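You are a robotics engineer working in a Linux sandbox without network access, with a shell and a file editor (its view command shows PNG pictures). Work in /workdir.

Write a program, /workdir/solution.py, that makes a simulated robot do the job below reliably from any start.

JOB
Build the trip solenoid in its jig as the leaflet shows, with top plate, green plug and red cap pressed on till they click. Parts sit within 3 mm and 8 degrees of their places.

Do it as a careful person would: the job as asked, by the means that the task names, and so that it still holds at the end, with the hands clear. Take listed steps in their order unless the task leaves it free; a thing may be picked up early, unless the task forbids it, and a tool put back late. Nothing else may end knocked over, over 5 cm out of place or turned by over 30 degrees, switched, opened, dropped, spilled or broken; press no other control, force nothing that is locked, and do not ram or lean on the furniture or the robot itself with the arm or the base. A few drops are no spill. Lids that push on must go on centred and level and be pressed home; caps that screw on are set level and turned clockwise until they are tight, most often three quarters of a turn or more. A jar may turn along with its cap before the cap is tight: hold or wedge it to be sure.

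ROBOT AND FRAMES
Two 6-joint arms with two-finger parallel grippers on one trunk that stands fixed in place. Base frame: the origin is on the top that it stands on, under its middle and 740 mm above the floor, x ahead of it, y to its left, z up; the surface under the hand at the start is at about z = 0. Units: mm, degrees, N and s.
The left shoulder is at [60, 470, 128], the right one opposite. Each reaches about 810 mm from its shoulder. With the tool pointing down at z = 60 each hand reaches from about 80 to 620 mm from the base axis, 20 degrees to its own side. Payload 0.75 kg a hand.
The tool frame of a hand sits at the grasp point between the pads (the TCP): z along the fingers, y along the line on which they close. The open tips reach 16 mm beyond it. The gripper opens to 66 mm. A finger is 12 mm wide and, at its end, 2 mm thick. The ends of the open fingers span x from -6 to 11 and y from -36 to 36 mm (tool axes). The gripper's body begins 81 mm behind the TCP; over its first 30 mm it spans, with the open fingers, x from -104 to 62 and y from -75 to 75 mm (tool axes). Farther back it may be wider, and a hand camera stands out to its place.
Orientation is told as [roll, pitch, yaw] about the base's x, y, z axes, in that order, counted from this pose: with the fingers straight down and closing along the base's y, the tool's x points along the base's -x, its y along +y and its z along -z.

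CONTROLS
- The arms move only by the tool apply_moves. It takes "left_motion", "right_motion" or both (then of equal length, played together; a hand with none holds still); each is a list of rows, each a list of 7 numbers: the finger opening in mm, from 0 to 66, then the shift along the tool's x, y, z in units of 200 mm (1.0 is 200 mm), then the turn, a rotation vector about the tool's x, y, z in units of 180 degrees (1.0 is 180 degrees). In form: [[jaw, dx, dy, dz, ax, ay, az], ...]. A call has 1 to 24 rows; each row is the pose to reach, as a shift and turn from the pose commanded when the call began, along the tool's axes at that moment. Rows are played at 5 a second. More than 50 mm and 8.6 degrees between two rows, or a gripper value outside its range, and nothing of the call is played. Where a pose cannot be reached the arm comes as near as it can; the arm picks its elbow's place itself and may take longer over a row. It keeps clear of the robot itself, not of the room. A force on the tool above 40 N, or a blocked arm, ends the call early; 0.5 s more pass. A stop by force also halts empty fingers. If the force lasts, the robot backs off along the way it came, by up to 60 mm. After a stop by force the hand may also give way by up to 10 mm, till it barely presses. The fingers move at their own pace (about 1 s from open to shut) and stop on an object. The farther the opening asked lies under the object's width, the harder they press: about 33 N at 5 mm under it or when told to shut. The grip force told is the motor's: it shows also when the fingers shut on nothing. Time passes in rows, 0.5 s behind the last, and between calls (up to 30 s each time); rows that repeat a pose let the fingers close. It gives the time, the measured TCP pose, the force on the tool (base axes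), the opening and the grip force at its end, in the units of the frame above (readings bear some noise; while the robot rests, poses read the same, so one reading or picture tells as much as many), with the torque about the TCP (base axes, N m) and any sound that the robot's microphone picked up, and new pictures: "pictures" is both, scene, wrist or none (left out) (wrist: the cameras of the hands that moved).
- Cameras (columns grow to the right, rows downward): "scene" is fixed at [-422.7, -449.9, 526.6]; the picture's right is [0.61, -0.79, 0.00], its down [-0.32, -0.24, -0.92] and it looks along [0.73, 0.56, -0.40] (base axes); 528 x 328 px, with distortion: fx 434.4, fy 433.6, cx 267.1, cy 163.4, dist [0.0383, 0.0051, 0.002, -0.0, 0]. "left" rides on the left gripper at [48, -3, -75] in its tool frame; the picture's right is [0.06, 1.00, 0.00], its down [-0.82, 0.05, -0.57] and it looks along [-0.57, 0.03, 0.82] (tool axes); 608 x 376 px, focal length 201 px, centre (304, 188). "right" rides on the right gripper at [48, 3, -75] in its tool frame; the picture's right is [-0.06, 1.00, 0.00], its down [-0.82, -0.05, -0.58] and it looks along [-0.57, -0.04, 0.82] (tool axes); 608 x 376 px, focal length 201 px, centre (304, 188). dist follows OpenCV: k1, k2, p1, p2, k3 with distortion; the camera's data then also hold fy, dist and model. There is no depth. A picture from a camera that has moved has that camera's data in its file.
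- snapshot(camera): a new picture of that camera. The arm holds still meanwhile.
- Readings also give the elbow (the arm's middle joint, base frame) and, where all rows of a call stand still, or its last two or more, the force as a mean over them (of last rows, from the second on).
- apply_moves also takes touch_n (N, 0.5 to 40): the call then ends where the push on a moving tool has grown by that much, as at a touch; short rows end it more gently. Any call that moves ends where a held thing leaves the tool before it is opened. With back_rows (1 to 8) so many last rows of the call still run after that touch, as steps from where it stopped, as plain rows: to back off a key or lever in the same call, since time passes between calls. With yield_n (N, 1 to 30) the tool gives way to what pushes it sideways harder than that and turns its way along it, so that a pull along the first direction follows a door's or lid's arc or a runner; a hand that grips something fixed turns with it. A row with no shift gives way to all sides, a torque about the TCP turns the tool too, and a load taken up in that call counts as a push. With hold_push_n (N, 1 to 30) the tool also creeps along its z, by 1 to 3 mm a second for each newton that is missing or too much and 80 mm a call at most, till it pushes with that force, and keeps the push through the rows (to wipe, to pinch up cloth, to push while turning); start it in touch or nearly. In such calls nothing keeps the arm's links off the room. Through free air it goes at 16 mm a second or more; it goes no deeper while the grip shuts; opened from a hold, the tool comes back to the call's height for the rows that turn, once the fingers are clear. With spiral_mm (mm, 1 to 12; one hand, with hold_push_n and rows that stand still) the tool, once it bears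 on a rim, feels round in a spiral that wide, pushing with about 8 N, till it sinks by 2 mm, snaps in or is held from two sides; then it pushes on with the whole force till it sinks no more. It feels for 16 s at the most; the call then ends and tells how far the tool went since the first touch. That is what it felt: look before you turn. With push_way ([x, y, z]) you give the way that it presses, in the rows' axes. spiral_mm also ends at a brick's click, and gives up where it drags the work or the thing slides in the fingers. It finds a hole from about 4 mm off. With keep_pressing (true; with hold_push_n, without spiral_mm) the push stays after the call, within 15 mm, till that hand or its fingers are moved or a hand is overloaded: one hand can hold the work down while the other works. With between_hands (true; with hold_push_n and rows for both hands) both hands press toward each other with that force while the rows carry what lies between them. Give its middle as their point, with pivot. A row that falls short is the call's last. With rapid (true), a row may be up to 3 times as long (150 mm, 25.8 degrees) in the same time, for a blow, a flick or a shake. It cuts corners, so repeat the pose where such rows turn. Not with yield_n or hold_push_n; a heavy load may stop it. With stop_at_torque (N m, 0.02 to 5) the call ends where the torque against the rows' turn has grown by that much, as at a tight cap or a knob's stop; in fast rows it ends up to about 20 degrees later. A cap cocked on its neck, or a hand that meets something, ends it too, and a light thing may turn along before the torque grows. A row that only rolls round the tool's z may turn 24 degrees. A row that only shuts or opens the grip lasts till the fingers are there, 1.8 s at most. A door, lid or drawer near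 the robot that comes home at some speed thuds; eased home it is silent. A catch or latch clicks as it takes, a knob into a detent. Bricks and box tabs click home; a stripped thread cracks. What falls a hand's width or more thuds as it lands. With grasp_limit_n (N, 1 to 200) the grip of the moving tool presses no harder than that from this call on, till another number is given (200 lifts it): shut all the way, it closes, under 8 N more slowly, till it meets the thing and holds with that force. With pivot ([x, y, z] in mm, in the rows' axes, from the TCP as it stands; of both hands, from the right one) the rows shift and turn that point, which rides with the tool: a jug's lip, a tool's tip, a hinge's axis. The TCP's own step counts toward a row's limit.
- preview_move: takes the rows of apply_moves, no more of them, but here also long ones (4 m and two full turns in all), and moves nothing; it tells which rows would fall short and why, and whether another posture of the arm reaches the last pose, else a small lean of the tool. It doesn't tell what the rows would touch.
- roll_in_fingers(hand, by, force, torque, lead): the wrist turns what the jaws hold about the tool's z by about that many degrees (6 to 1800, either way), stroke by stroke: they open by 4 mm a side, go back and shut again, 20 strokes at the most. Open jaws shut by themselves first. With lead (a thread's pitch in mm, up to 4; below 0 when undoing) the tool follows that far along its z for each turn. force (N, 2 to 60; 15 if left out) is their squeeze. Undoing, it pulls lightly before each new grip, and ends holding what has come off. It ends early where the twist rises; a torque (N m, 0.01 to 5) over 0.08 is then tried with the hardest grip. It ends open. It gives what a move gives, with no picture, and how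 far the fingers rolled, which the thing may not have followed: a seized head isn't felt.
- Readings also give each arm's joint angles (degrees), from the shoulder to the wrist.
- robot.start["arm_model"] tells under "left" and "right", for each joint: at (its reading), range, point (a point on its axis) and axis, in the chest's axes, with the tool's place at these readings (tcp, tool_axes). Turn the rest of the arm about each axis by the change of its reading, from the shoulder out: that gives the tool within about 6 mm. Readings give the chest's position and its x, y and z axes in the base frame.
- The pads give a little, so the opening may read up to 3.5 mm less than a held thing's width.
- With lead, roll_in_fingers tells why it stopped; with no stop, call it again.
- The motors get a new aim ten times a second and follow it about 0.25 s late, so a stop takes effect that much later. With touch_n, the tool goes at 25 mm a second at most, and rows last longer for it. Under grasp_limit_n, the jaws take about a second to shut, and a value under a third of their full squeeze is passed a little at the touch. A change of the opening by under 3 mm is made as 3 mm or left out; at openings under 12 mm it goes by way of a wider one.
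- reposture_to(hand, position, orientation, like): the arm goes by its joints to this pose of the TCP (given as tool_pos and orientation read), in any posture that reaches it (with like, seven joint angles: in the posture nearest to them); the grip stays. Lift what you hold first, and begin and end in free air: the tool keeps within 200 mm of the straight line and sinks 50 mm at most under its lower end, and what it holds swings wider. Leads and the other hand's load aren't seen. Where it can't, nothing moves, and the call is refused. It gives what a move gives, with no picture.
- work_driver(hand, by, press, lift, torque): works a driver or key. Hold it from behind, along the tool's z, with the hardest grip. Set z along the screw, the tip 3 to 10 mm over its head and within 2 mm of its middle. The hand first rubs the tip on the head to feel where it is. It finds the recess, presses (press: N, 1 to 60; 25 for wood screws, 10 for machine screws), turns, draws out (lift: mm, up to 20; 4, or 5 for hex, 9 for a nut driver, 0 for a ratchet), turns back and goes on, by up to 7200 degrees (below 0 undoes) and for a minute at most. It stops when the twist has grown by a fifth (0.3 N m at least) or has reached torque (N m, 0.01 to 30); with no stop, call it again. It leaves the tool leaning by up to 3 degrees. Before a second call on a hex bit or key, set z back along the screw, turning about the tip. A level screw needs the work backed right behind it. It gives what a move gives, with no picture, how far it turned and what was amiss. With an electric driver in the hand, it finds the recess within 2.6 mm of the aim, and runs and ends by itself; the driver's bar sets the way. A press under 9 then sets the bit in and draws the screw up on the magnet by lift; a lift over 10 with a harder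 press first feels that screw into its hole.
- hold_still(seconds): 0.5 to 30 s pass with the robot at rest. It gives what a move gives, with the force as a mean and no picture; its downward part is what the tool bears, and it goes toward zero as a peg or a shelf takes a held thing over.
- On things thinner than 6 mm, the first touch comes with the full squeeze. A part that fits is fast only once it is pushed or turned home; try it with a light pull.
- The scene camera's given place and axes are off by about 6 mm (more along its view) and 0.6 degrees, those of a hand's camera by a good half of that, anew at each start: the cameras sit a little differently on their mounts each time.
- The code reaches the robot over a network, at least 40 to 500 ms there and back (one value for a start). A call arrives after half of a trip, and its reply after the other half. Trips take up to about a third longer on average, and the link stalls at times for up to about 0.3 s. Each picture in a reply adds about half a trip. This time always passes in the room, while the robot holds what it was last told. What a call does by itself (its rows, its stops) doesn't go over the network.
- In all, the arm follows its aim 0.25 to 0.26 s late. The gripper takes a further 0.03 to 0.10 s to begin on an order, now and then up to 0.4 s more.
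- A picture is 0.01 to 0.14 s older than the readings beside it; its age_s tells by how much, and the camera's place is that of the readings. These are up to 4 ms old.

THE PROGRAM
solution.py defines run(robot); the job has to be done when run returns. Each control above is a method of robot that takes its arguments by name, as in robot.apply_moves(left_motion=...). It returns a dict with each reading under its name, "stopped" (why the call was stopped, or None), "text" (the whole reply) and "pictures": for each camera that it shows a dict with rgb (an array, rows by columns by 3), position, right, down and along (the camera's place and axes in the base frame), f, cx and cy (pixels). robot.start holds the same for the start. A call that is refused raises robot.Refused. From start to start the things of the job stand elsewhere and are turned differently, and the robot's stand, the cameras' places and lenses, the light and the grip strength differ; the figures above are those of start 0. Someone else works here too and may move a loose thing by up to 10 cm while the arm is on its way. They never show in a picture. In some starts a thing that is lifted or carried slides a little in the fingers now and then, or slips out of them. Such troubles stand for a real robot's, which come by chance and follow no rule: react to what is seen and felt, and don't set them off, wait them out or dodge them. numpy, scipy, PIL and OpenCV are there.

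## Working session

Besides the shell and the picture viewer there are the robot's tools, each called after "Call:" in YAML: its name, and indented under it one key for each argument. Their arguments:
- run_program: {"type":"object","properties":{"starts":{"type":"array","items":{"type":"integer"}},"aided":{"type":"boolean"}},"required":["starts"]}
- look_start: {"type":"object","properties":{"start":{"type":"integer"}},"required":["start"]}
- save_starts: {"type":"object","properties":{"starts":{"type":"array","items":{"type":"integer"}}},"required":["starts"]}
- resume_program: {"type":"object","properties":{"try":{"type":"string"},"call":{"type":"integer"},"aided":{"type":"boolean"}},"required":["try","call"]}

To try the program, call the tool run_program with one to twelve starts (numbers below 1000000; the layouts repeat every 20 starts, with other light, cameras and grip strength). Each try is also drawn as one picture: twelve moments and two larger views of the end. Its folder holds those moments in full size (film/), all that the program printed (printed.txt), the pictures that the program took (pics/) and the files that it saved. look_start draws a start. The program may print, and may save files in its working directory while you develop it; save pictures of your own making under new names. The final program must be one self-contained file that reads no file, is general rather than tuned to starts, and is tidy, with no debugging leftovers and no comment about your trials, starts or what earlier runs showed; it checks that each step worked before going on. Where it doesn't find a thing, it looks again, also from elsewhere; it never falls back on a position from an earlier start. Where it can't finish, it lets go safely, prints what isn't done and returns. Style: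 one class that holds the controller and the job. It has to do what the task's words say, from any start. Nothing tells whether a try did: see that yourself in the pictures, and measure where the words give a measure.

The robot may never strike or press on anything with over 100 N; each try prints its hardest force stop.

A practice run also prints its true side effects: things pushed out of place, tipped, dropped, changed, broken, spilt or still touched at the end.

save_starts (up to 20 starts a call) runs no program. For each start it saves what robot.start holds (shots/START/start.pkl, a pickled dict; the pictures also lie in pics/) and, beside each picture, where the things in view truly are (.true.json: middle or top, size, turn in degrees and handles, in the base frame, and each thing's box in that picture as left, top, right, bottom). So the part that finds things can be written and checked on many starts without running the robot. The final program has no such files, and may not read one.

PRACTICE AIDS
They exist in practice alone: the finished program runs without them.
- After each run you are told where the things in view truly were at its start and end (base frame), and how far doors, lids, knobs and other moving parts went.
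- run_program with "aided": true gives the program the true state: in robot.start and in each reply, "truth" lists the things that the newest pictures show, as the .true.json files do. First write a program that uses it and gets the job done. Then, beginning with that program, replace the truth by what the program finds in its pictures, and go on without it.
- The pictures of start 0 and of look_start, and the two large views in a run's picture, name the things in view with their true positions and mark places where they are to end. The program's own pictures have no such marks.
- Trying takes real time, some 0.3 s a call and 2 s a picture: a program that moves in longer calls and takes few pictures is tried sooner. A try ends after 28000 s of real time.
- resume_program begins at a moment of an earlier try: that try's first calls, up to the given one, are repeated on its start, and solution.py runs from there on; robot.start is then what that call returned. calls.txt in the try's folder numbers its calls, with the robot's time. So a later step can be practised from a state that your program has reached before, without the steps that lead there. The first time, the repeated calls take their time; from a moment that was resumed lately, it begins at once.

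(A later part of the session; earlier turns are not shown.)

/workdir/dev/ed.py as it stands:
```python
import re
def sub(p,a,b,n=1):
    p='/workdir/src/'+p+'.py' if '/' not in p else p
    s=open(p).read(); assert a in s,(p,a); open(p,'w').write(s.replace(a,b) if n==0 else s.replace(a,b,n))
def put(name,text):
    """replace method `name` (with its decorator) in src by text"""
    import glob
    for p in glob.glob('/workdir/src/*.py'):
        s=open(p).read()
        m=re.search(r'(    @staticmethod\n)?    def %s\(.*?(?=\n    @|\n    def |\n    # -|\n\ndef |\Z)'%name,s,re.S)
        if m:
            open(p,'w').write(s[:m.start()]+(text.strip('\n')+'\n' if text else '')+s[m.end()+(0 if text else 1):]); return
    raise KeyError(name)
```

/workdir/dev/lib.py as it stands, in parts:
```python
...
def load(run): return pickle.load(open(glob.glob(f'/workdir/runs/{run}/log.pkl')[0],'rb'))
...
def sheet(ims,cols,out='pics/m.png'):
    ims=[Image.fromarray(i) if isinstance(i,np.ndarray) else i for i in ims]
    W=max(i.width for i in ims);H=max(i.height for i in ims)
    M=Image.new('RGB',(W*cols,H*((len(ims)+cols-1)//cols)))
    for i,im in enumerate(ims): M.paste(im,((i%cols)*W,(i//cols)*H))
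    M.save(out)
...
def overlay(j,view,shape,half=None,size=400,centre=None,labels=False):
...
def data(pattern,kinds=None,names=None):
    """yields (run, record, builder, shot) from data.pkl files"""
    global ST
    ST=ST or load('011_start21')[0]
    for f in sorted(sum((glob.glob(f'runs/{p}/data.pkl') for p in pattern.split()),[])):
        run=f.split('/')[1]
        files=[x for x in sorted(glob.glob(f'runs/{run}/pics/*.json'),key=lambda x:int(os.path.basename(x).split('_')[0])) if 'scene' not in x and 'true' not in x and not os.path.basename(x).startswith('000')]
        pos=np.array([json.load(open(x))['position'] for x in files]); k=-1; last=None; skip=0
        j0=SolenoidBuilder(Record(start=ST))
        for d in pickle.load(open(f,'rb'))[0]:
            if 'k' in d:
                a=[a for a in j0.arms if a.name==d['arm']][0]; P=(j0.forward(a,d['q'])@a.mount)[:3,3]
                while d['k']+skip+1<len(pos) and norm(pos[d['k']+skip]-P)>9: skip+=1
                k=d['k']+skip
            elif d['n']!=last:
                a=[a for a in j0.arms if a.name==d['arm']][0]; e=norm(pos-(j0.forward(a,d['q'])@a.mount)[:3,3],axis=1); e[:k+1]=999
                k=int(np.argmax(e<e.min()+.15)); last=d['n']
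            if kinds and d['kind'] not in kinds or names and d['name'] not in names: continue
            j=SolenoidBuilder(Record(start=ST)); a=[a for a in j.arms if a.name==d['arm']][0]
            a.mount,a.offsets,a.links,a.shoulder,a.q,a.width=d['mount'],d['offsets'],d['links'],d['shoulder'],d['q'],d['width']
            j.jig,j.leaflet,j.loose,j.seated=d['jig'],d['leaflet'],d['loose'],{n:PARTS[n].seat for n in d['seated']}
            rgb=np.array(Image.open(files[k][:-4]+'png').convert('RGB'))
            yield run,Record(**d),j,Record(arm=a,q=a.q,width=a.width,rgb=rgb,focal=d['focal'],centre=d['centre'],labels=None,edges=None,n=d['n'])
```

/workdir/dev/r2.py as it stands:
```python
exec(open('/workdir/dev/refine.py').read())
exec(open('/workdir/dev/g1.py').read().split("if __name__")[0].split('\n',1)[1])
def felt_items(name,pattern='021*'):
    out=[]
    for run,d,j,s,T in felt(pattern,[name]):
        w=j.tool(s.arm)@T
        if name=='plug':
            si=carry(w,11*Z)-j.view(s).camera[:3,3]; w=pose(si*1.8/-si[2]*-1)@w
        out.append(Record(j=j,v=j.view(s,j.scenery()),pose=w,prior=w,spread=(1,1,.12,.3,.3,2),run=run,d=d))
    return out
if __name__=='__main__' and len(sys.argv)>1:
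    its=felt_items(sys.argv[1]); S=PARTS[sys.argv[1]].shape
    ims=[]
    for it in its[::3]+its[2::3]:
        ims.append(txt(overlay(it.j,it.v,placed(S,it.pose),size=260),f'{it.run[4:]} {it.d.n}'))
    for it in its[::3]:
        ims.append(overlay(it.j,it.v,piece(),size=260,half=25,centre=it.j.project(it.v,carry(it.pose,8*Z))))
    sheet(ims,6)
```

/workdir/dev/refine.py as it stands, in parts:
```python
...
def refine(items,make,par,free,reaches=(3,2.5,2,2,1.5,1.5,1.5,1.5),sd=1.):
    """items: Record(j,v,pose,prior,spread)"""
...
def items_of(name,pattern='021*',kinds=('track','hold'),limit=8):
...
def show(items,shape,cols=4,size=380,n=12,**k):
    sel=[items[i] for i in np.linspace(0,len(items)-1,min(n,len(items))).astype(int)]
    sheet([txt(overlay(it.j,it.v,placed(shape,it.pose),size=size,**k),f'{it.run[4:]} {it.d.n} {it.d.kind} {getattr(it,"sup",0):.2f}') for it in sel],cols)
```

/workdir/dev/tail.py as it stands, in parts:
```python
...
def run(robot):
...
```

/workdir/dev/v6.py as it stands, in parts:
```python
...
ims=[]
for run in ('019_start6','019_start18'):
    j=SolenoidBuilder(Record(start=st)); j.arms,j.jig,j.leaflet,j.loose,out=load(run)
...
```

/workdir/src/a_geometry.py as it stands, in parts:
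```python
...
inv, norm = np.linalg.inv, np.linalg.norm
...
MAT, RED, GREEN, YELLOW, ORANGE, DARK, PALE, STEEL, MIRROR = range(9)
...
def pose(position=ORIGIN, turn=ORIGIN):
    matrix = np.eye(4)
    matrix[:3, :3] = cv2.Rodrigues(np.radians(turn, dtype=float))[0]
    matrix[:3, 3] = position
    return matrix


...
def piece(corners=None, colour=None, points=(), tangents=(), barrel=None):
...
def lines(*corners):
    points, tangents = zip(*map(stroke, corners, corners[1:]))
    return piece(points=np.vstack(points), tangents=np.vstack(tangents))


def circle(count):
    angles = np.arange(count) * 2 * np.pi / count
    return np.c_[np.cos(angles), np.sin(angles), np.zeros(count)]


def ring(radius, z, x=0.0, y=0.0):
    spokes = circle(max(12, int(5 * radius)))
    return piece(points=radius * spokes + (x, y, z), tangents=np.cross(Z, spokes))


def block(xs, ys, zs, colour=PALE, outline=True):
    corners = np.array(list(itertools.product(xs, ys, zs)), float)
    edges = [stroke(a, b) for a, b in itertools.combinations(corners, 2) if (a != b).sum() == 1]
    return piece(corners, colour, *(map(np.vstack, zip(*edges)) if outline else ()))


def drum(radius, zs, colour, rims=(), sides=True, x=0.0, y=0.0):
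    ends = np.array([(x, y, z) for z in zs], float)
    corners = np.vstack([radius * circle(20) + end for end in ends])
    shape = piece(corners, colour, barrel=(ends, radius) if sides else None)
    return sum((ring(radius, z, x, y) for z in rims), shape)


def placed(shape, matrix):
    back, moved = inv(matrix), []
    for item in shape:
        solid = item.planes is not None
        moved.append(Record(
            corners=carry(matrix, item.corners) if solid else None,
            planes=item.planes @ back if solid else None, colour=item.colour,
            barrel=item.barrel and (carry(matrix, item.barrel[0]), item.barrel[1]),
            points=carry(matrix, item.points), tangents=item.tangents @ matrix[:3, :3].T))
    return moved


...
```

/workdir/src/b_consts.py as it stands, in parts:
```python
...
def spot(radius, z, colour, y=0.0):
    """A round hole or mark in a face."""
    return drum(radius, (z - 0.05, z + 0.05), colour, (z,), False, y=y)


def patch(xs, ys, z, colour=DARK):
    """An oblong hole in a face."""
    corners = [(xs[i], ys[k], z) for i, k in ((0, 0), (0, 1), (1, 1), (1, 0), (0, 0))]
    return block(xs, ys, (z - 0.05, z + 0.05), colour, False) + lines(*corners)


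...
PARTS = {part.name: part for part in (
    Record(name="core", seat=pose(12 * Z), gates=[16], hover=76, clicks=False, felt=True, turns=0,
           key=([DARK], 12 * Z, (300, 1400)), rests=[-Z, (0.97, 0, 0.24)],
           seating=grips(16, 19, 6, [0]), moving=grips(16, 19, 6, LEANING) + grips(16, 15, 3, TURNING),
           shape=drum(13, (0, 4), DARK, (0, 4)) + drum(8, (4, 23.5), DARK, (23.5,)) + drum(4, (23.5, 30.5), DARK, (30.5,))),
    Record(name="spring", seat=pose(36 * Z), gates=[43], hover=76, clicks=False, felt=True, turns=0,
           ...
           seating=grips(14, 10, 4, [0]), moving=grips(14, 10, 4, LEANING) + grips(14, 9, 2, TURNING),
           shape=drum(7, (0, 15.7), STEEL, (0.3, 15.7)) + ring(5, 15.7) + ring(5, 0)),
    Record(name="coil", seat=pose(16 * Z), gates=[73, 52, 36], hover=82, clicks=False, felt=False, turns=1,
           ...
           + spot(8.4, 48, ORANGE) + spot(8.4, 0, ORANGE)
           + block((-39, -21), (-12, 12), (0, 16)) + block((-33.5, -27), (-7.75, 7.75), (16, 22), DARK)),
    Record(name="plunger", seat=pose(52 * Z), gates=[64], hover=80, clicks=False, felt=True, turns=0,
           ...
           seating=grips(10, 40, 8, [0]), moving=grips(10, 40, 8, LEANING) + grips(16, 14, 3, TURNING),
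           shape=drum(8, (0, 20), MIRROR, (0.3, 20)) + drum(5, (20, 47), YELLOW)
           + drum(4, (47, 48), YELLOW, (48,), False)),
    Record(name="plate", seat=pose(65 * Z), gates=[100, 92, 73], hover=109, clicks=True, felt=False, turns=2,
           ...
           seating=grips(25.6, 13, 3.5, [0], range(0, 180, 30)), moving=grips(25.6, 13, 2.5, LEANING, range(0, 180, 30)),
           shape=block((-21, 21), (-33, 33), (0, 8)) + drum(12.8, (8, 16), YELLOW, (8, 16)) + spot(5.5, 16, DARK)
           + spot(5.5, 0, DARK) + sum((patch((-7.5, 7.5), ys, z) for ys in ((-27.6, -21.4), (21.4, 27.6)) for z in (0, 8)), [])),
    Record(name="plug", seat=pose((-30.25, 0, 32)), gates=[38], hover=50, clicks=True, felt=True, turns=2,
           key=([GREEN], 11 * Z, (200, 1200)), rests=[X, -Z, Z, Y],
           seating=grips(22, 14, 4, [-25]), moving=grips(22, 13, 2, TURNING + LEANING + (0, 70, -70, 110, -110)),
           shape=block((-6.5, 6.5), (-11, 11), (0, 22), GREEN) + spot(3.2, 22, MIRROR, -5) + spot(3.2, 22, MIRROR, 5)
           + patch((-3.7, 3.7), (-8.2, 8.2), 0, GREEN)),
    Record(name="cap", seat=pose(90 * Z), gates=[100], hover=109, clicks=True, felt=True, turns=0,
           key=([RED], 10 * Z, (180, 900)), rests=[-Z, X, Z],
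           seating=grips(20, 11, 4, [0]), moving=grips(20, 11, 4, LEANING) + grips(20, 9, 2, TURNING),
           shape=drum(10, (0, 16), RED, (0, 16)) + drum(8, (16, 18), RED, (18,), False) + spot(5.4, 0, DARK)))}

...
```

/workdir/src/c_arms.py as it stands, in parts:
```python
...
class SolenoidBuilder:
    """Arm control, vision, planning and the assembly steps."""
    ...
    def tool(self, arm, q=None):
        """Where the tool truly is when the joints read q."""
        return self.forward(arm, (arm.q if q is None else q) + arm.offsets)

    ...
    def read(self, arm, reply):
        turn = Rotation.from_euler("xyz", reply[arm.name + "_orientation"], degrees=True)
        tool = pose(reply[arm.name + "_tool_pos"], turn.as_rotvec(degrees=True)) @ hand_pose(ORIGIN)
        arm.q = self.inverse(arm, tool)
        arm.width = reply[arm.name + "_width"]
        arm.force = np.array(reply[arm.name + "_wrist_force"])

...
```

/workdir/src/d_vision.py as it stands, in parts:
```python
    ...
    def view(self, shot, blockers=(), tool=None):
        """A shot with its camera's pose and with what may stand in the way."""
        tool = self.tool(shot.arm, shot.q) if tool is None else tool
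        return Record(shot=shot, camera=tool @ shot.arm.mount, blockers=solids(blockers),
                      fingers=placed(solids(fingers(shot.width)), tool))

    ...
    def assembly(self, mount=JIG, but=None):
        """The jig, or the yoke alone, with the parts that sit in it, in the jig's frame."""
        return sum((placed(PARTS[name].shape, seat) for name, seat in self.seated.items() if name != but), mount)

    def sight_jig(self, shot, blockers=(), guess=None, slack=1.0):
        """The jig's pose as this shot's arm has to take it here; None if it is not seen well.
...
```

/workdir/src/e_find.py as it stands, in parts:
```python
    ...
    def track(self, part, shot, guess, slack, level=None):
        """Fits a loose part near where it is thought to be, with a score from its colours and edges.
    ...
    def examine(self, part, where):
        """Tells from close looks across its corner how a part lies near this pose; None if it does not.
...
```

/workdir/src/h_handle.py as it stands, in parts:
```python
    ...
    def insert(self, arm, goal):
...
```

View /workdir/pics/m.png

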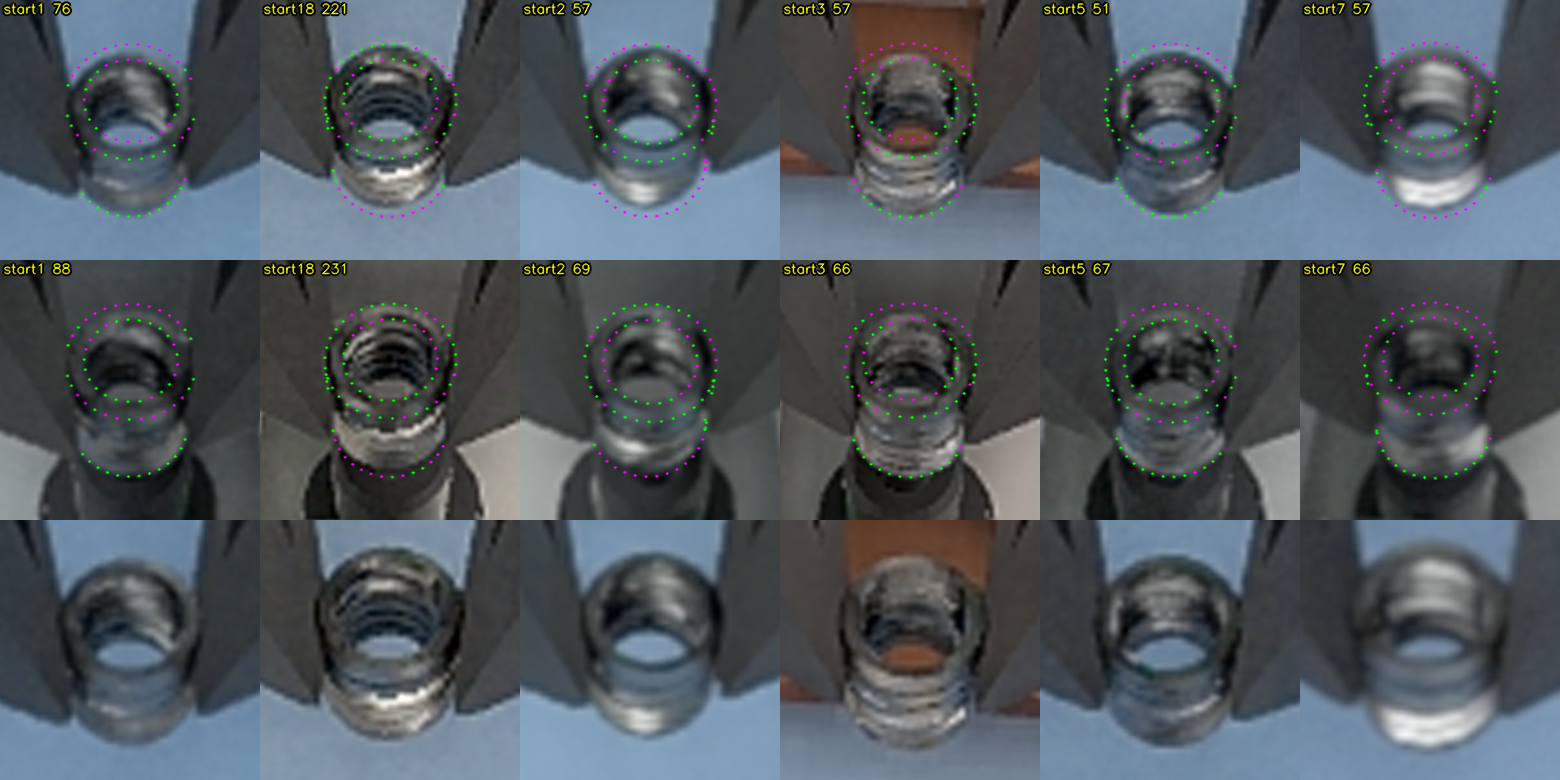

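```bash
cd /workdir; python - <<'E'
import sys; sys.path.insert(0,'/workdir/dev')
from ed import *
sub('a_geometry','''def placed(shape, matrix):''','''def tube(bore, radius, zs, colour):
    shape, spokes = piece(barrel=(np.outer(zs, Z), radius)), circle(10)
    for sides in zip(spokes, np.roll(spokes, 1, axis=0)):
        shape += piece([r * side + z * Z for r in (1.03 * bore, radius) for side in sides for z in zs], colour)
    return sum((ring(r, z) for r in (bore, radius) for z in zs), shape)


def placed(shape, matrix):''')
E
cat > dev/r3.py <<'E'
sys_argv=__import__('sys').argv; names=sys_argv[1:]; del sys_argv[1:]
exec(open('/workdir/dev/r2.py').read())
def spring(b,r,z0,z1): return tube(b,r,(z0,z1),STEEL)
def core(rf,f0,f1,rb,b1,rp,p1): return drum(rf, (f0, f1), DARK, (f0, f1)) + drum(rb, (f1, b1), DARK, (b1,)) + drum(rp, (b1, p1), DARK, (p1,))
def plunger(rb,b0,b1,rr,r1,rt,t1): return drum(rb, (b0, b1), MIRROR, (b0, b1)) + drum(rr, (b1, r1), YELLOW,(r1,)) + drum(rt, (r1, t1), YELLOW, (t1,), False)
def cap(r,z0,z1,rt,t1): return drum(r, (z0, z1), RED, (z0, z1)) + drum(rt, (z1, t1), RED, (t1,), False) + spot(5.4, 0, DARK)
def plug(hx,hy,z0,z1,sr,sy,sz,cx,cy): return block((-hx, hx), (-hy, hy), (z0, z1), GREEN) + spot(sr, sz, MIRROR, -sy) + spot(sr, sz, MIRROR, sy)+ patch((-cx, cx), (-cy, cy), z0, GREEN)
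P=dict(spring=dict(b=5,r=6.9,z0=1,z1=14.8),core=dict(rf=13,f0=0.1,f1=4,rb=8,b1=23.5,rp=4,p1=30.5),plunger=dict(rb=8,b0=.5,b1=20,rr=5,r1=47,rt=4,t1=48),
 cap=dict(r=10,z0=0.2,z1=16,rt=8,t1=18),plug=dict(hx=6.5,hy=11,z0=0,z1=22,sr=3.1,sy=5,sz=22.3,cx=3.7,cy=8.2))
ims=[]
for n in names:
    its=felt_items(n)+items_of(n,kinds=['track'],limit=9 if n=='plug' else 3)
    for it in its:
        if it.d.kind=='track': it.spread=(4,4,1.5,.15,.15,4)
    print(n); par=refine(its,globals()[n],P[n],list(P[n]),sd=.5)
    S=globals()[n](**par)
    for i in np.linspace(0,len(its)-1,6).astype(int): it=its[i]; ims.append(txt(overlay(it.j,it.v,placed(S,it.pose),size=260),f'{it.run[4:]} {it.d.n} {it.sup:.2f}'))
sheet(ims,6)
E
rm pics/m.png; python dev/r3.py spring core plunger cap plug
```

```text
spring
{'b': 4.86, 'r': 6.78, 'z0': 1.16, 'z1': 14.68} sup 0.71 n 36 dz -0.05
core
{'rf': 13.06, 'f0': 2.55, 'f1': 2.83, 'rb': 8.0, 'b1': 23.34, 'rp': 4.04, 'p1': 29.68} sup 0.854 n 36 dz 0.01
plunger
{'rb': 7.73, 'b0': 0.97, 'b1': 18.79, 'rr': 4.91, 'r1': 46.45, 'rt': 3.84, 't1': 48.23} sup 0.8 n 36 dz 0.18
cap
{'r': 9.91, 'z0': 0.42, 'z1': 15.4, 'rt': 8.12, 't1': 18.35} sup 0.861 n 30 dz 0.12
plug
{'hx': 5.89, 'hy': 11.09, 'z0': -0.21, 'z1': 22.25, 'sr': 2.93, 'sy': 5.04, 'sz': 22.45, 'cx': 4.05, 'cy': 8.48} sup 0.875 n 63 dz -0.04
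```

View /workdir/pics/m.png

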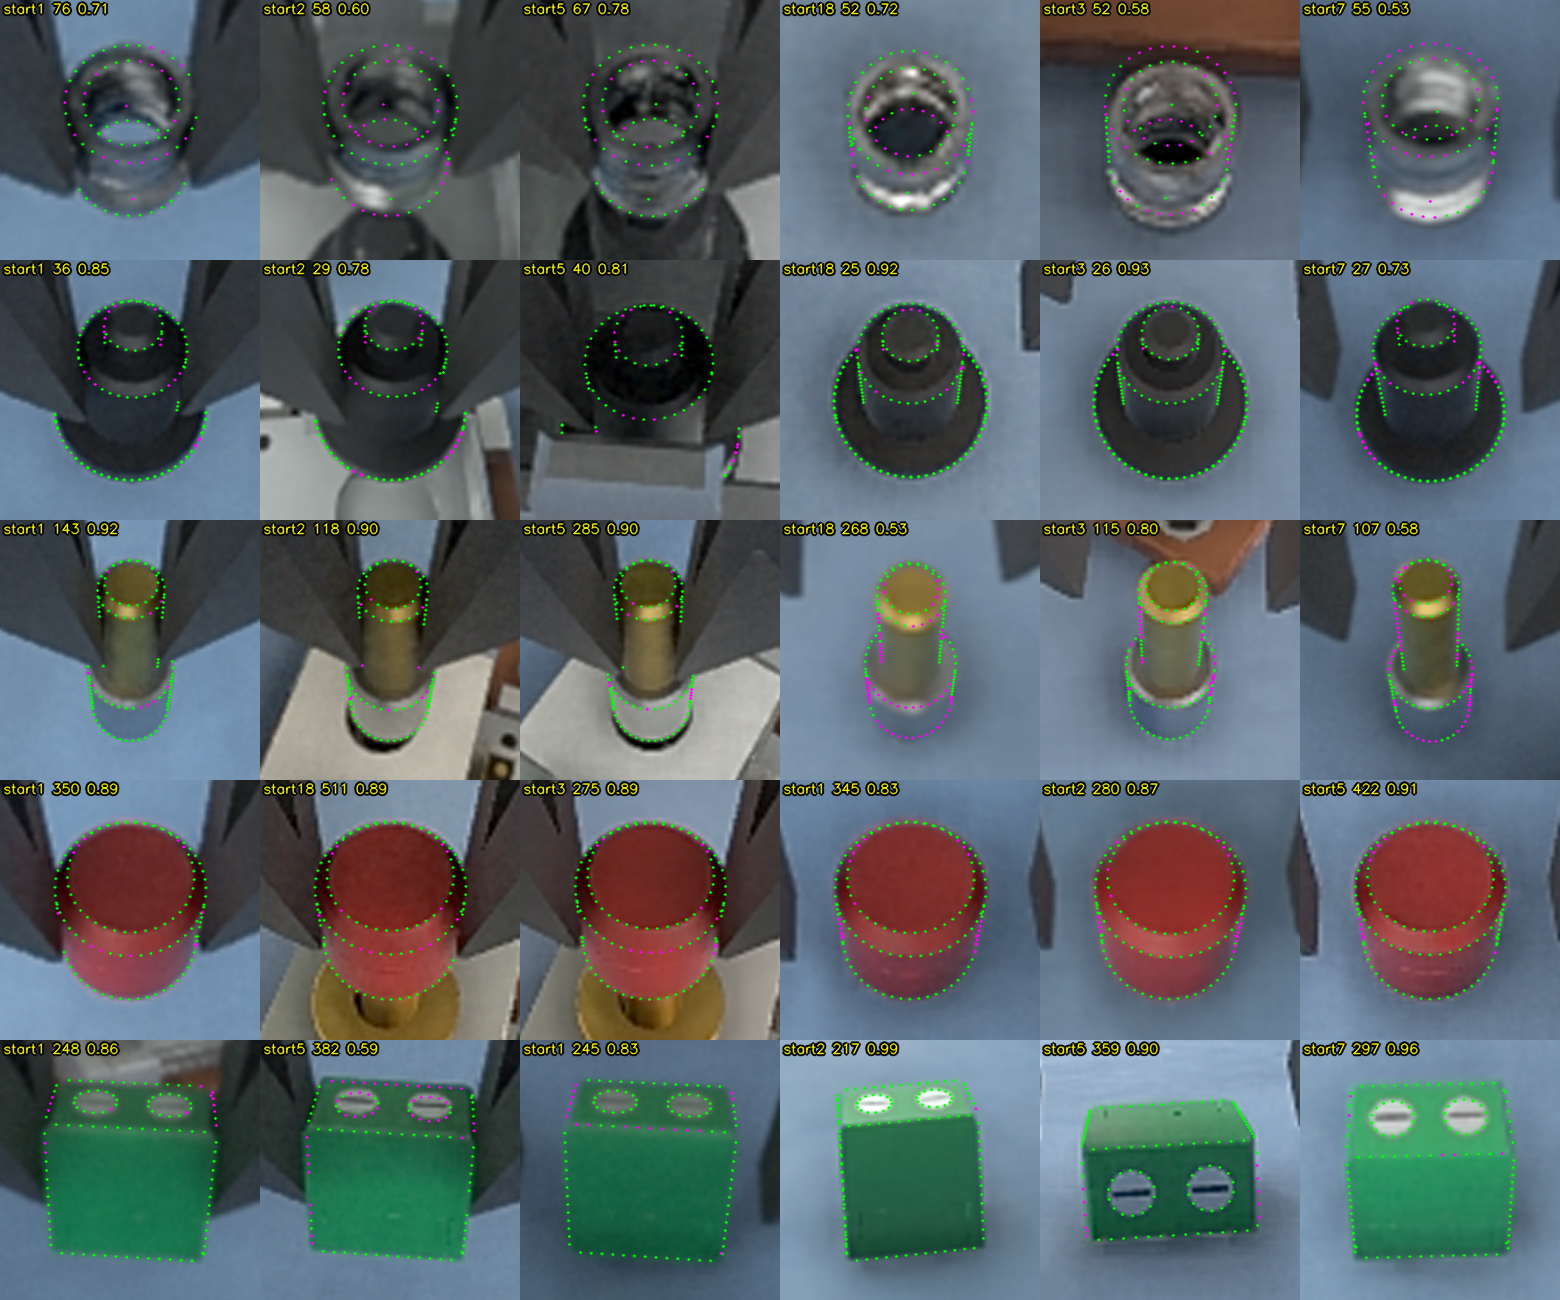

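```bash
cd /workdir; python - <<'E'
import sys; sys.path.insert(0,'/workdir/dev')
from ed import *
sub('a_geometry','''for side in sides for z in zs], colour)''','''for side in sides for z in (0, zs[1])], colour)''')
sub('b_consts','drum(13, (0, 4), DARK, (0, 4)) + drum(8, (4, 23.5), DARK, (23.5,)) + drum(4, (23.5, 30.5), DARK, (30.5,))','drum(13.05, (0, 2.7), DARK, (2.7,), False) + drum(8, (2.7, 23.3), DARK, (23.3,)) + drum(4, (23.3, 29.7), DARK, (29.7,))')
sub('b_consts','drum(7, (0, 15.7), STEEL, (0.3, 15.7)) + ring(5, 15.7) + ring(5, 0)','tube(4.85, 6.8, (1.15, 14.7), STEEL)')
sub('b_consts','''drum(8, (0, 20), MIRROR, (0.3, 20)) + drum(5, (20, 47), YELLOW)
           + drum(4, (47, 48), YELLOW, (48,), False)''','''drum(7.75, (0, 18.8), MIRROR, (1, 18.8)) + drum(4.9, (18.8, 46.5), YELLOW, (46.5,))
           + drum(3.85, (46.5, 48.2), YELLOW, (48.2,), False)''')
sub('b_consts','drum(10, (0, 16), RED, (0, 16)) + drum(8, (16, 18), RED, (18,), False)','drum(9.9, (0, 15.4), RED, (0.4, 15.4)) + drum(8.1, (15.4, 18.3), RED, (18.3,), False)')
E
cat > dev/r4.py <<'E'
sys_argv=__import__('sys').argv; names=sys_argv[1:]; del sys_argv[1:]
exec(open('/workdir/dev/r2.py').read())
def plug(hx,hy,tx,ty,z1,sr,sy,sz,cx,cy):
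    lo=[(x*hx,y*hy,0) for x,y in ((1,1),(1,-1),(-1,-1),(-1,1))]; hi=[(x*tx,y*ty,z1) for x,y in ((1,1),(1,-1),(-1,-1),(-1,1))]
    return piece(lo+hi,GREEN)+lines(*lo,lo[0])+lines(*hi,hi[0])+sum((lines(a,b) for a,b in zip(lo,hi)),[]) + spot(sr, sz, MIRROR, -sy) + spot(sr, sz, MIRROR, sy)+ patch((-cx, cx), (-cy, cy), 0, GREEN)
its=items_of('plug',kinds=['track'],limit=9)
for it in its: it.spread=(4,4,3,.3,.3,4)
st=load('011_start21')[0]
for run in ('019_start6','019_start18'):
    j=SolenoidBuilder(Record(start=st)); j.arms,j.jig,j.leaflet,j.loose,out=load(run); ref=None
    for name,yaw,pitch,s,w in out:
        if name!='plug': continue
        j.peer=lambda *a,**k:s; r=j.examine(PARTS['plug'],w); up=np.array([.21,.98,0] if '6' in run else [.88,-.48,0])
        r=max((r@pose(11*Z,t*X)@pose(-11*Z) for t in (0,90,180,270)),key=lambda r:r[:3,2]@up); r=j.track(PARTS['plug'],s,r,1).pose
        its.append(Record(j=j,v=j.view(s),pose=r,prior=r,spread=(4,4,3,.3,.3,4),run=run,d=Record(n=yaw,kind='')))
par=dict(hx=6.4,hy=11,tx=6,ty=10.8,z1=22,sr=2.95,sy=5,sz=22.4,cx=4,cy=8.4)
par=refine(its,plug,par,[k for k in par if k!='hy'],sd=.5)
for sel in (its[-16:],its[:-16]): refine(sel,plug,par,[k for k in par if k!='hy'],sd=.5)
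its=items_of('plate',limit=5)
def plate(hx,hy,z0,z1,rb,zb,rh,sx,s0,s1): return block((-hx, hx), (-hy, hy), (z0, z1)) + drum(rb, (z1, zb), YELLOW, (z1, zb)) + spot(rh, zb, DARK)+ sum((patch((-sx, sx), ys, z1) for ys in ((-s1, -s0), (s0, s1))), [])
par=dict(hx=21,hy=33,z0=0,z1=8,rb=12.8,zb=16,rh=5.5,sx=7.5,s0=21.4,s1=27.6)
par=refine(its,plate,par,[k for k in par if k not in('hy','z1')],sd=.5)
show(its,plate(**par),n=6,cols=3,size=420)
E
rm pics/m.png; python dev/r4.py
```

```text
{'hx': 6.49, 'tx': 5.84, 'ty': 10.91, 'z1': 21.74, 'sr': 2.94, 'sy': 5.04, 'sz': 21.96, 'cx': 3.88, 'cy': 8.48} sup 0.889 n 61 dz 0.8
{'hx': 6.46, 'tx': 6.11, 'ty': 11.08, 'z1': 21.79, 'sr': 3.02, 'sy': 5.07, 'sz': 21.89, 'cx': 3.92, 'cy': 8.57} sup 0.894 n 16 dz 0.62
{'hx': 6.5, 'tx': 5.79, 'ty': 10.86, 'z1': 21.69, 'sr': 2.92, 'sy': 5.03, 'sz': 21.92, 'cx': 3.9, 'cy': 8.43} sup 0.898 n 45 dz 0.85
{'hx': 21.13, 'z0': 3.71, 'rb': 12.64, 'zb': 16.37, 'rh': 5.54, 'sx': 7.5, 's0': 21.45, 's1': 27.58} sup 0.859 n 57 dz 0.52
```

View /workdir/pics/m.png

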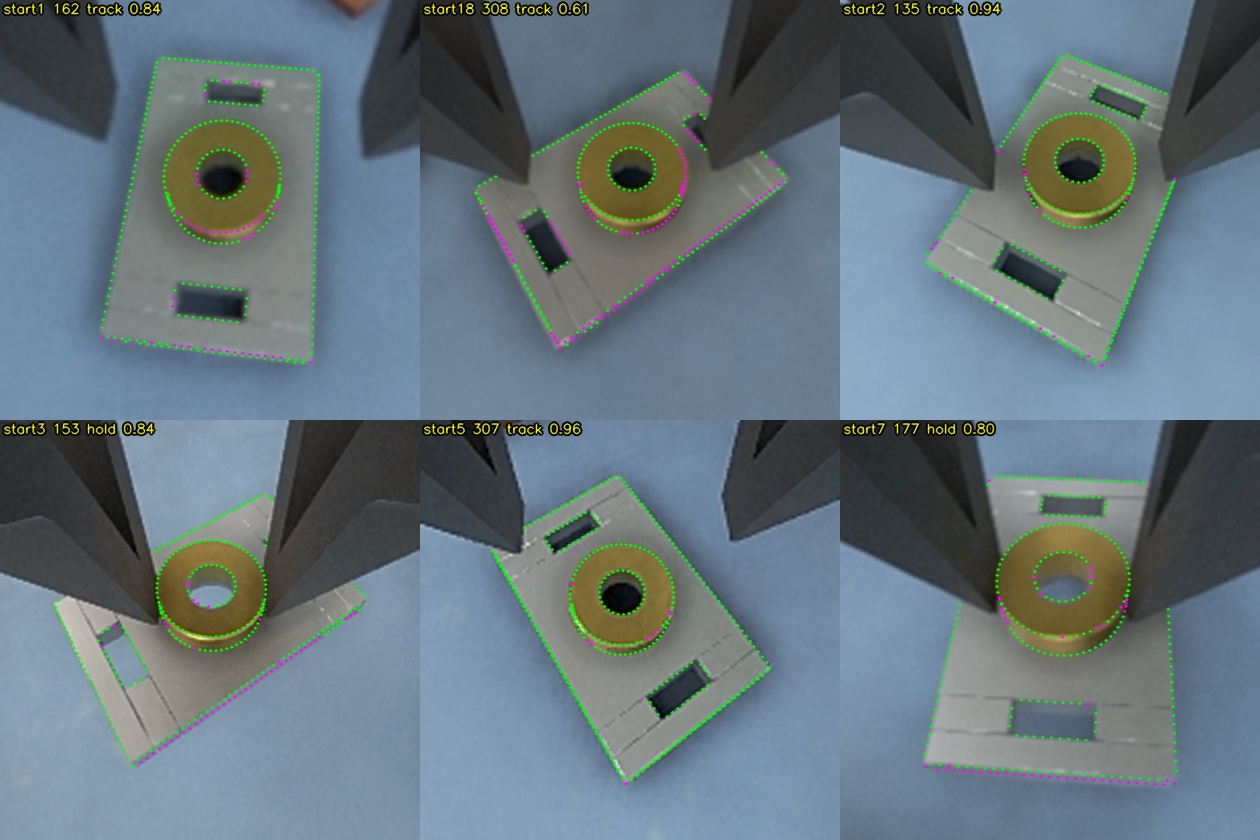

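```bash
cd /workdir; python - <<'E'
import sys; sys.path.insert(0,'/workdir/dev')
from ed import *
sub('a_geometry','''def block(xs, ys, zs, colour=PALE, outline=True):''','''def oblong(xs, ys, z):
    return lines(*[(xs[i], ys[k], z) for i, k in ((0, 0), (0, 1), (1, 1), (1, 0), (0, 0))])


def block(xs, ys, zs, colour=PALE, outline=True):''')
sub('b_consts','''    corners = [(xs[i], ys[k], z) for i, k in ((0, 0), (0, 1), (1, 1), (1, 0), (0, 0))]
    return block(xs, ys, (z - 0.05, z + 0.05), colour, False) + lines(*corners)
''','''    return block(xs, ys, (z - 0.05, z + 0.05), colour, False) + oblong(xs, ys, z)


def plug_shape():
    foot, top = (np.array([(1, 1, 1), (1, -1, 1), (-1, -1, 1), (-1, 1, 1), (1, 1, 1)]) * corner
                 for corner in ((6.5, 11, 0), (5.85, 10.9, 21.8)))
    shape = piece(np.vstack([foot, top]), GREEN) + lines(*foot) + lines(*top) + patch((-3.9, 3.9), (-8.5, 8.5), 0, GREEN)
    return sum((*map(lines, foot[1:], top[1:]), spot(2.95, 22, MIRROR, -5), spot(2.95, 22, MIRROR, 5)), shape)
''')
s=open('/workdir/src/b_consts.py').read()
a=s.index('shape=block((-6.5, 6.5)'); b=s.index('    Record(name="cap"')
s=s[:a]+'shape=plug_shape()),\n'+s[b:]
s=s.replace('shape=block((-21, 21), (-33, 33), (0, 8)) + drum(12.8, (8, 16), YELLOW, (8, 16)) + spot(5.5, 16, DARK)\n           + spot(5.5, 0, DARK) +','shape=block((-21, 21), (-33, 33), (0, 8), outline=False) + drum(12.7, (8, 16.2), YELLOW, (8, 16.2))\n           + oblong((-21, 21), (-33, 33), 8) + oblong((-20.4, 20.4), (-32.4, 32.4), 0)\n           + spot(5.5, 16.2, DARK) + spot(5.5, 0, DARK)\n           +')
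s=s.replace('block((-39, -21), (-12, 12), (0, 16)) + block((-33.5, -27), (-7.75, 7.75), (16, 22), DARK)','block((-38.8, -21), (-11.9, 11.9), (0, 16.2)) + block((-33.8, -26.8), (-7.9, 7.9), (16.2, 22.5), DARK)')
s=s.replace('seat=pose((-30.25, 0, 32)), gates=[38], hover=50','seat=pose((-30.4, 0, 32)), gates=[39.8], hover=52')
open('/workdir/src/b_consts.py','w').write(s)
E
cat > dev/r5.py <<'E'
exec(open('/workdir/dev/refine.py').read())
def yoke(x0,hy,z0,lx,lx1,lz,rr,wy,wx,wz,tx,tz,hx,hyy,hr):
    shape = (block((x0, wx), (-hy, hy), (z0, 16), outline=False) + block((lx, lx1), (-wy, wy), (16, lz)) + ring(rr, 16))
    for z in (z0, 16): shape += lines((-wx, -hy, z), (x0, -hy, z), (x0, hy, z), (-wx, hy, z))
    for side in (1, -1):
        wall = (wy * side, hy * side)
        shape += block((-wx, wx), wall, (16, wz)) + block((-tx, tx), wall, (62, tz)) + ring(hr, 16, hx, hyy * side)
    return shape
def base(bx0,bx1,by,bz0,bz,a0,a1,c0,c1,y0,y1,top,e1,f0,y2,n0,n1,ny):
    shape = block((bx0, bx1), (-by, by), (bz0, bz), ORANGE)
    for side in (1, -1):
        for xs in ((a0, a1), (c0, c1)): shape += block(xs, (y0 * side, y1 * side), (bz, top))
        for xs in ((a0, e1), (f0, c1)): shape += block(xs, (y2 * side, y0 * side), (bz, top))
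        for x in (n0, n1): shape += ring(5.7, 9, x, ny * side) + drum(4.8, (9, 13), DARK, sides=False, x=x, y=ny * side)
    return shape
PY=dict(x0=-42,hy=27,z0=8,lx=21.7,lx1=25.4,lz=23,rr=13.35,wy=21.8,wx=21,wz=64.4,tx=7,tz=72,hx=-33,hyy=20,hr=2.25)
PB=dict(bx0=-53.1,bx1=36.3,by=56.8,bz0=-.4,bz=8,a0=-51.5,a1=-27.1,c0=9.4,c1=34.3,y0=28.5,y1=36.4,top=19.7,e1=-43.4,f0=26.6,y2=13.3,n0=-39.2,n1=20.7,ny=48)
its=[]; cnt={}
for run,d,j,s in data('021*',['hold','injig']):
    w=j.tool(s.arm)@d.pose if d.kind=='hold' else j.jig@PARTS[d.name].seat
    if norm((w-j.jig)[:2,3])>42: continue
    cnt[run,d.name,d.kind]=cnt.get((run,d.name,d.kind),0)+1
    if cnt[run,d.name,d.kind]>2: continue
    held=placed(PARTS[d.name].shape,w); jig=j.sight_jig(s,held)
    if jig is not None: its.append(Record(j=j,v=j.view(s,held+placed(j.assembly([]),jig)),pose=jig,prior=jig,spread=(3,3,3,1,1,1),run=run,d=d))
both=lambda **p: yoke(**{k:p[k] for k in PY})+base(**{k:p[k] for k in PB})
par={**PY,**PB}
refine(its,both,par,[],reaches=(2,1.5))
par=refine(its,both,par,[k for k in par if k not in ('hy',)],sd=.3)
pickle.dump(par,open('dev/jigpar.pkl','wb'))
sel=[it for it in its if it.run=='021_start3' and (it.d.name,it.d.kind) in (('core','hold'),('plug','hold'),('plate','hold'),('spring','injig'))]
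sel=list({it.d.name:it for it in sel}.values())
show(sel,both(**par),cols=2,size=720)
E
rm pics/m.png; time python dev/r5.py
```

```text
{} sup 0.726 n 106 dz -0.13
{'x0': -41.72, 'z0': 8.31, 'lx': 21.28, 'lx1': 25.45, 'lz': 22.0, 'rr': 13.22, 'wy': 21.67, 'wx': 20.88, 'wz': 63.29, 'tx': 7.0, 'tz': 70.93, 'hx': -32.84, 'hyy': 19.97, 'hr': 2.27, 'bx0': -53.29, 'bx1': 36.23, 'by': 57.02, 'bz0': -0.8, 'bz': 8.07, 'a0': -51.08, 'a1': -27.51, 'c0': 8.97, 'c1': 33.9, 'y0': 28.54, 'y1': 36.48, 'top': 19.19, 'e1': -43.51, 'f0': 26.46, 'y2': 13.3, 'n0': -39.16, 'n1': 20.8, 'ny': 48.08} sup 0.766 n 106 dz 0.05
real	0m20.379s
user	0m26.704s
sys	0m0.408s
```

View /workdir/pics/m.png

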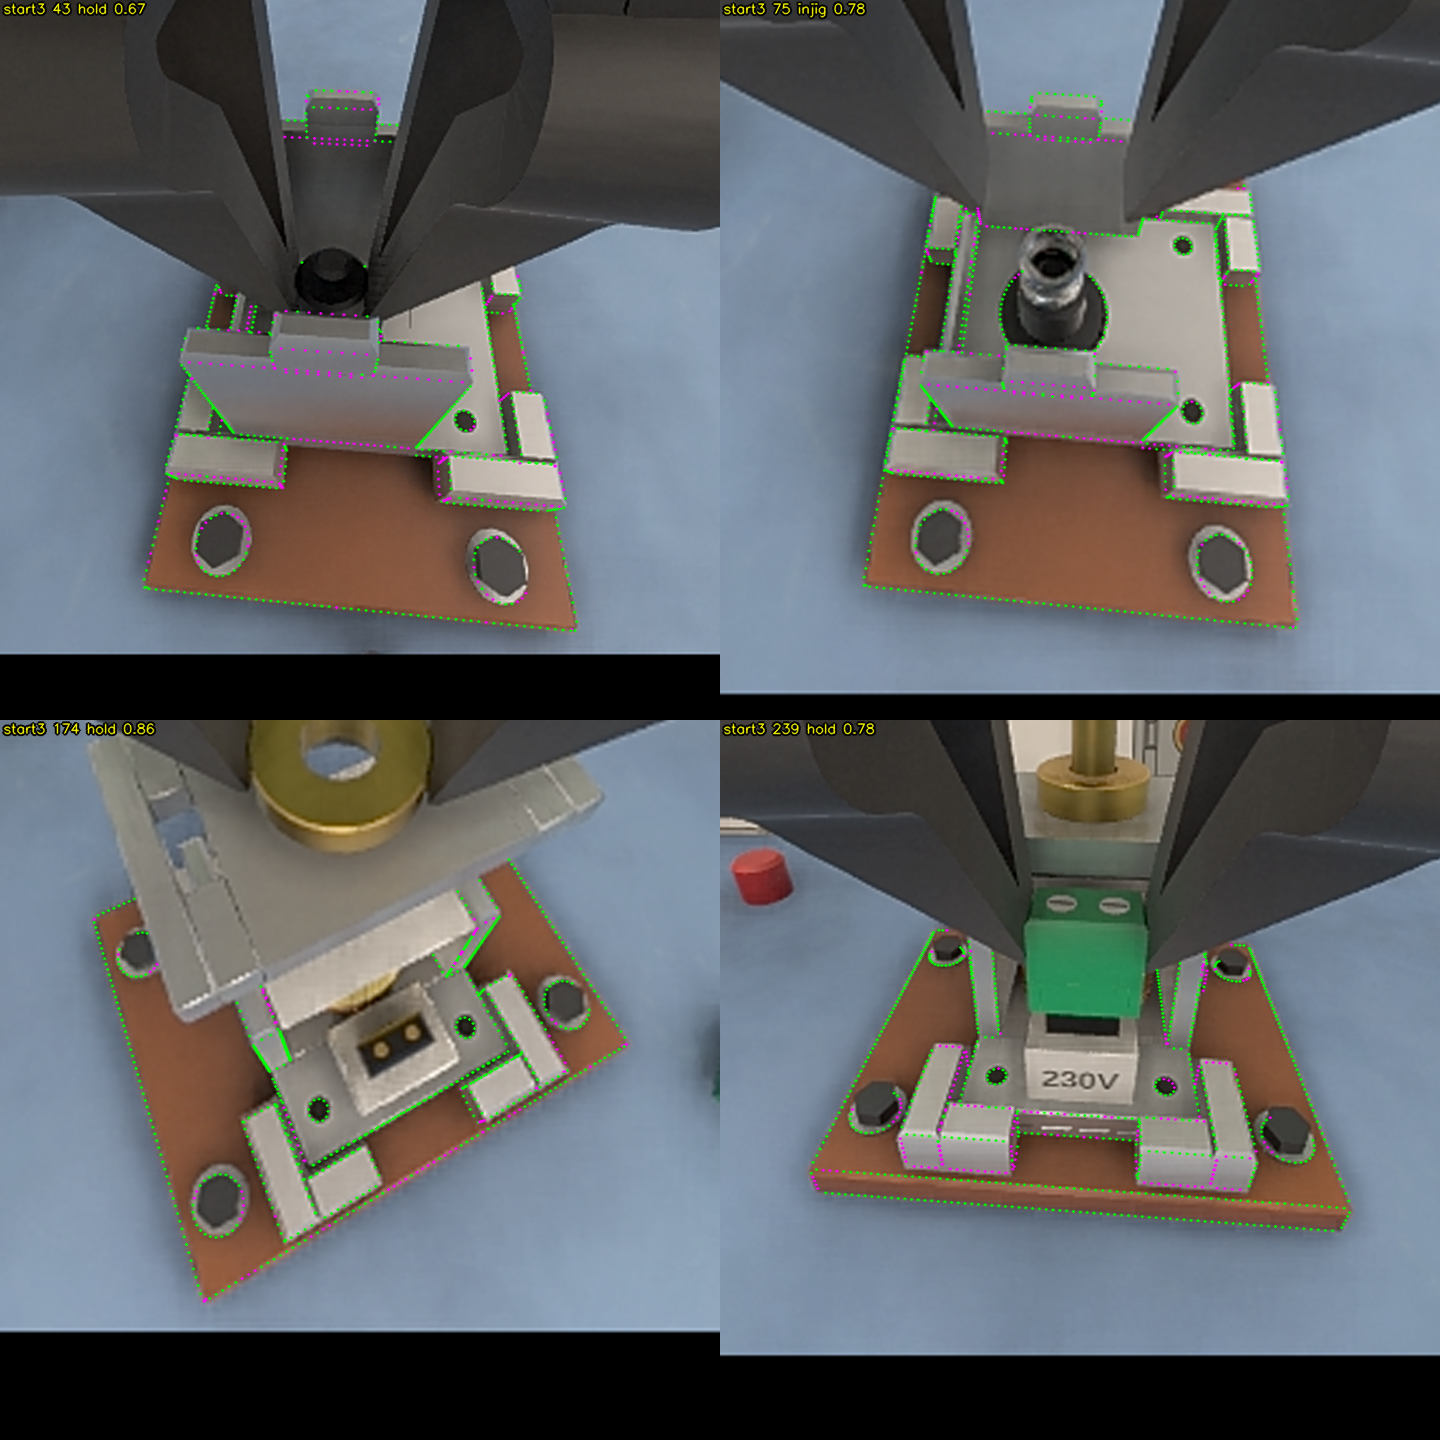

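```bash
cd /workdir && ls . src dev runs | head -150 && wc -l src/* && cat dev/build.sh
```

```text
.:
__pycache__
dev
pics
runs
shots
solution.py
src
start0

dev:
an2.py
an2b.py
an3.py
an4.py
an5.py
an6.py
ba0.py
base.py
body1.py
body2.py
body3.py
body4.py
build.sh
cams0.pkl
crops.py
e1.py
e2.py
e3.py
e4.py
ed.py
edge0.py
fing0.pkl
fitfinger.py
fitfinger2.py
fitjig.py
fitparts.py
g1.py
jigpar.pkl
jigposes.pkl
k1.py
kin.py
lib.py
mk_surv.py
mont.py
ov.py
p1.py
p2.py
r1.py
r2.py
r3.py
r4.py
r5.py
rec.py
refine.py
s1.py
s2.py
show_layouts.py
src_ctx3
src_ctx4
surv.pkl
t1.py
tail.py
tr.sh
v1.py
v2.py
v3.py
v4.py
v5.py
v6.py
v7.py

runs:
002_start1
003_start0
004_start0
005_start0
006_start15
006_start6
006_start8
007_start0
008_start0
009_start0
010_start0
011_start21
011_start22
011_start24
011_start27
011_start29
011_start32
011_start33
011_start34
011_start35
011_start36
011_start37
011_start39
012_start10
012_start11
013_start10
014_start10
015_start10
015_start11
015_start15
016_start10
016_start15
017_start10
017_start18
017_start6
018_start0
018_start10
018_start18
018_start6
019_start18
019_start6
020_start0
020_start18
020_start6
021_start1
021_start18
021_start2
021_start3
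021_start5
021_start7

src:
a_geometry.py
b_consts.py
c_arms.py
d_vision.py
e_find.py
f_motion.py
g_plan.py
h_handle.py
i_job.py
  237 src/a_geometry.py
   97 src/b_consts.py
  176 src/c_arms.py
  254 src/d_vision.py
  196 src/e_find.py
  100 src/f_motion.py
   97 src/g_plan.py
  200 src/h_handle.py
   85 src/i_job.py
 1442 total
#!/bin/bash
# usage: build.sh BODY [RUN CALL]
cd /workdir
if [ -n "$2" ]; then R="('$2', $3)"; else R=None; fi
(cat src/*.py dev/tail.py; echo "RESUME = $R"; cat dev/$1.py) > solution.py
python -m py_compile solution.py
```

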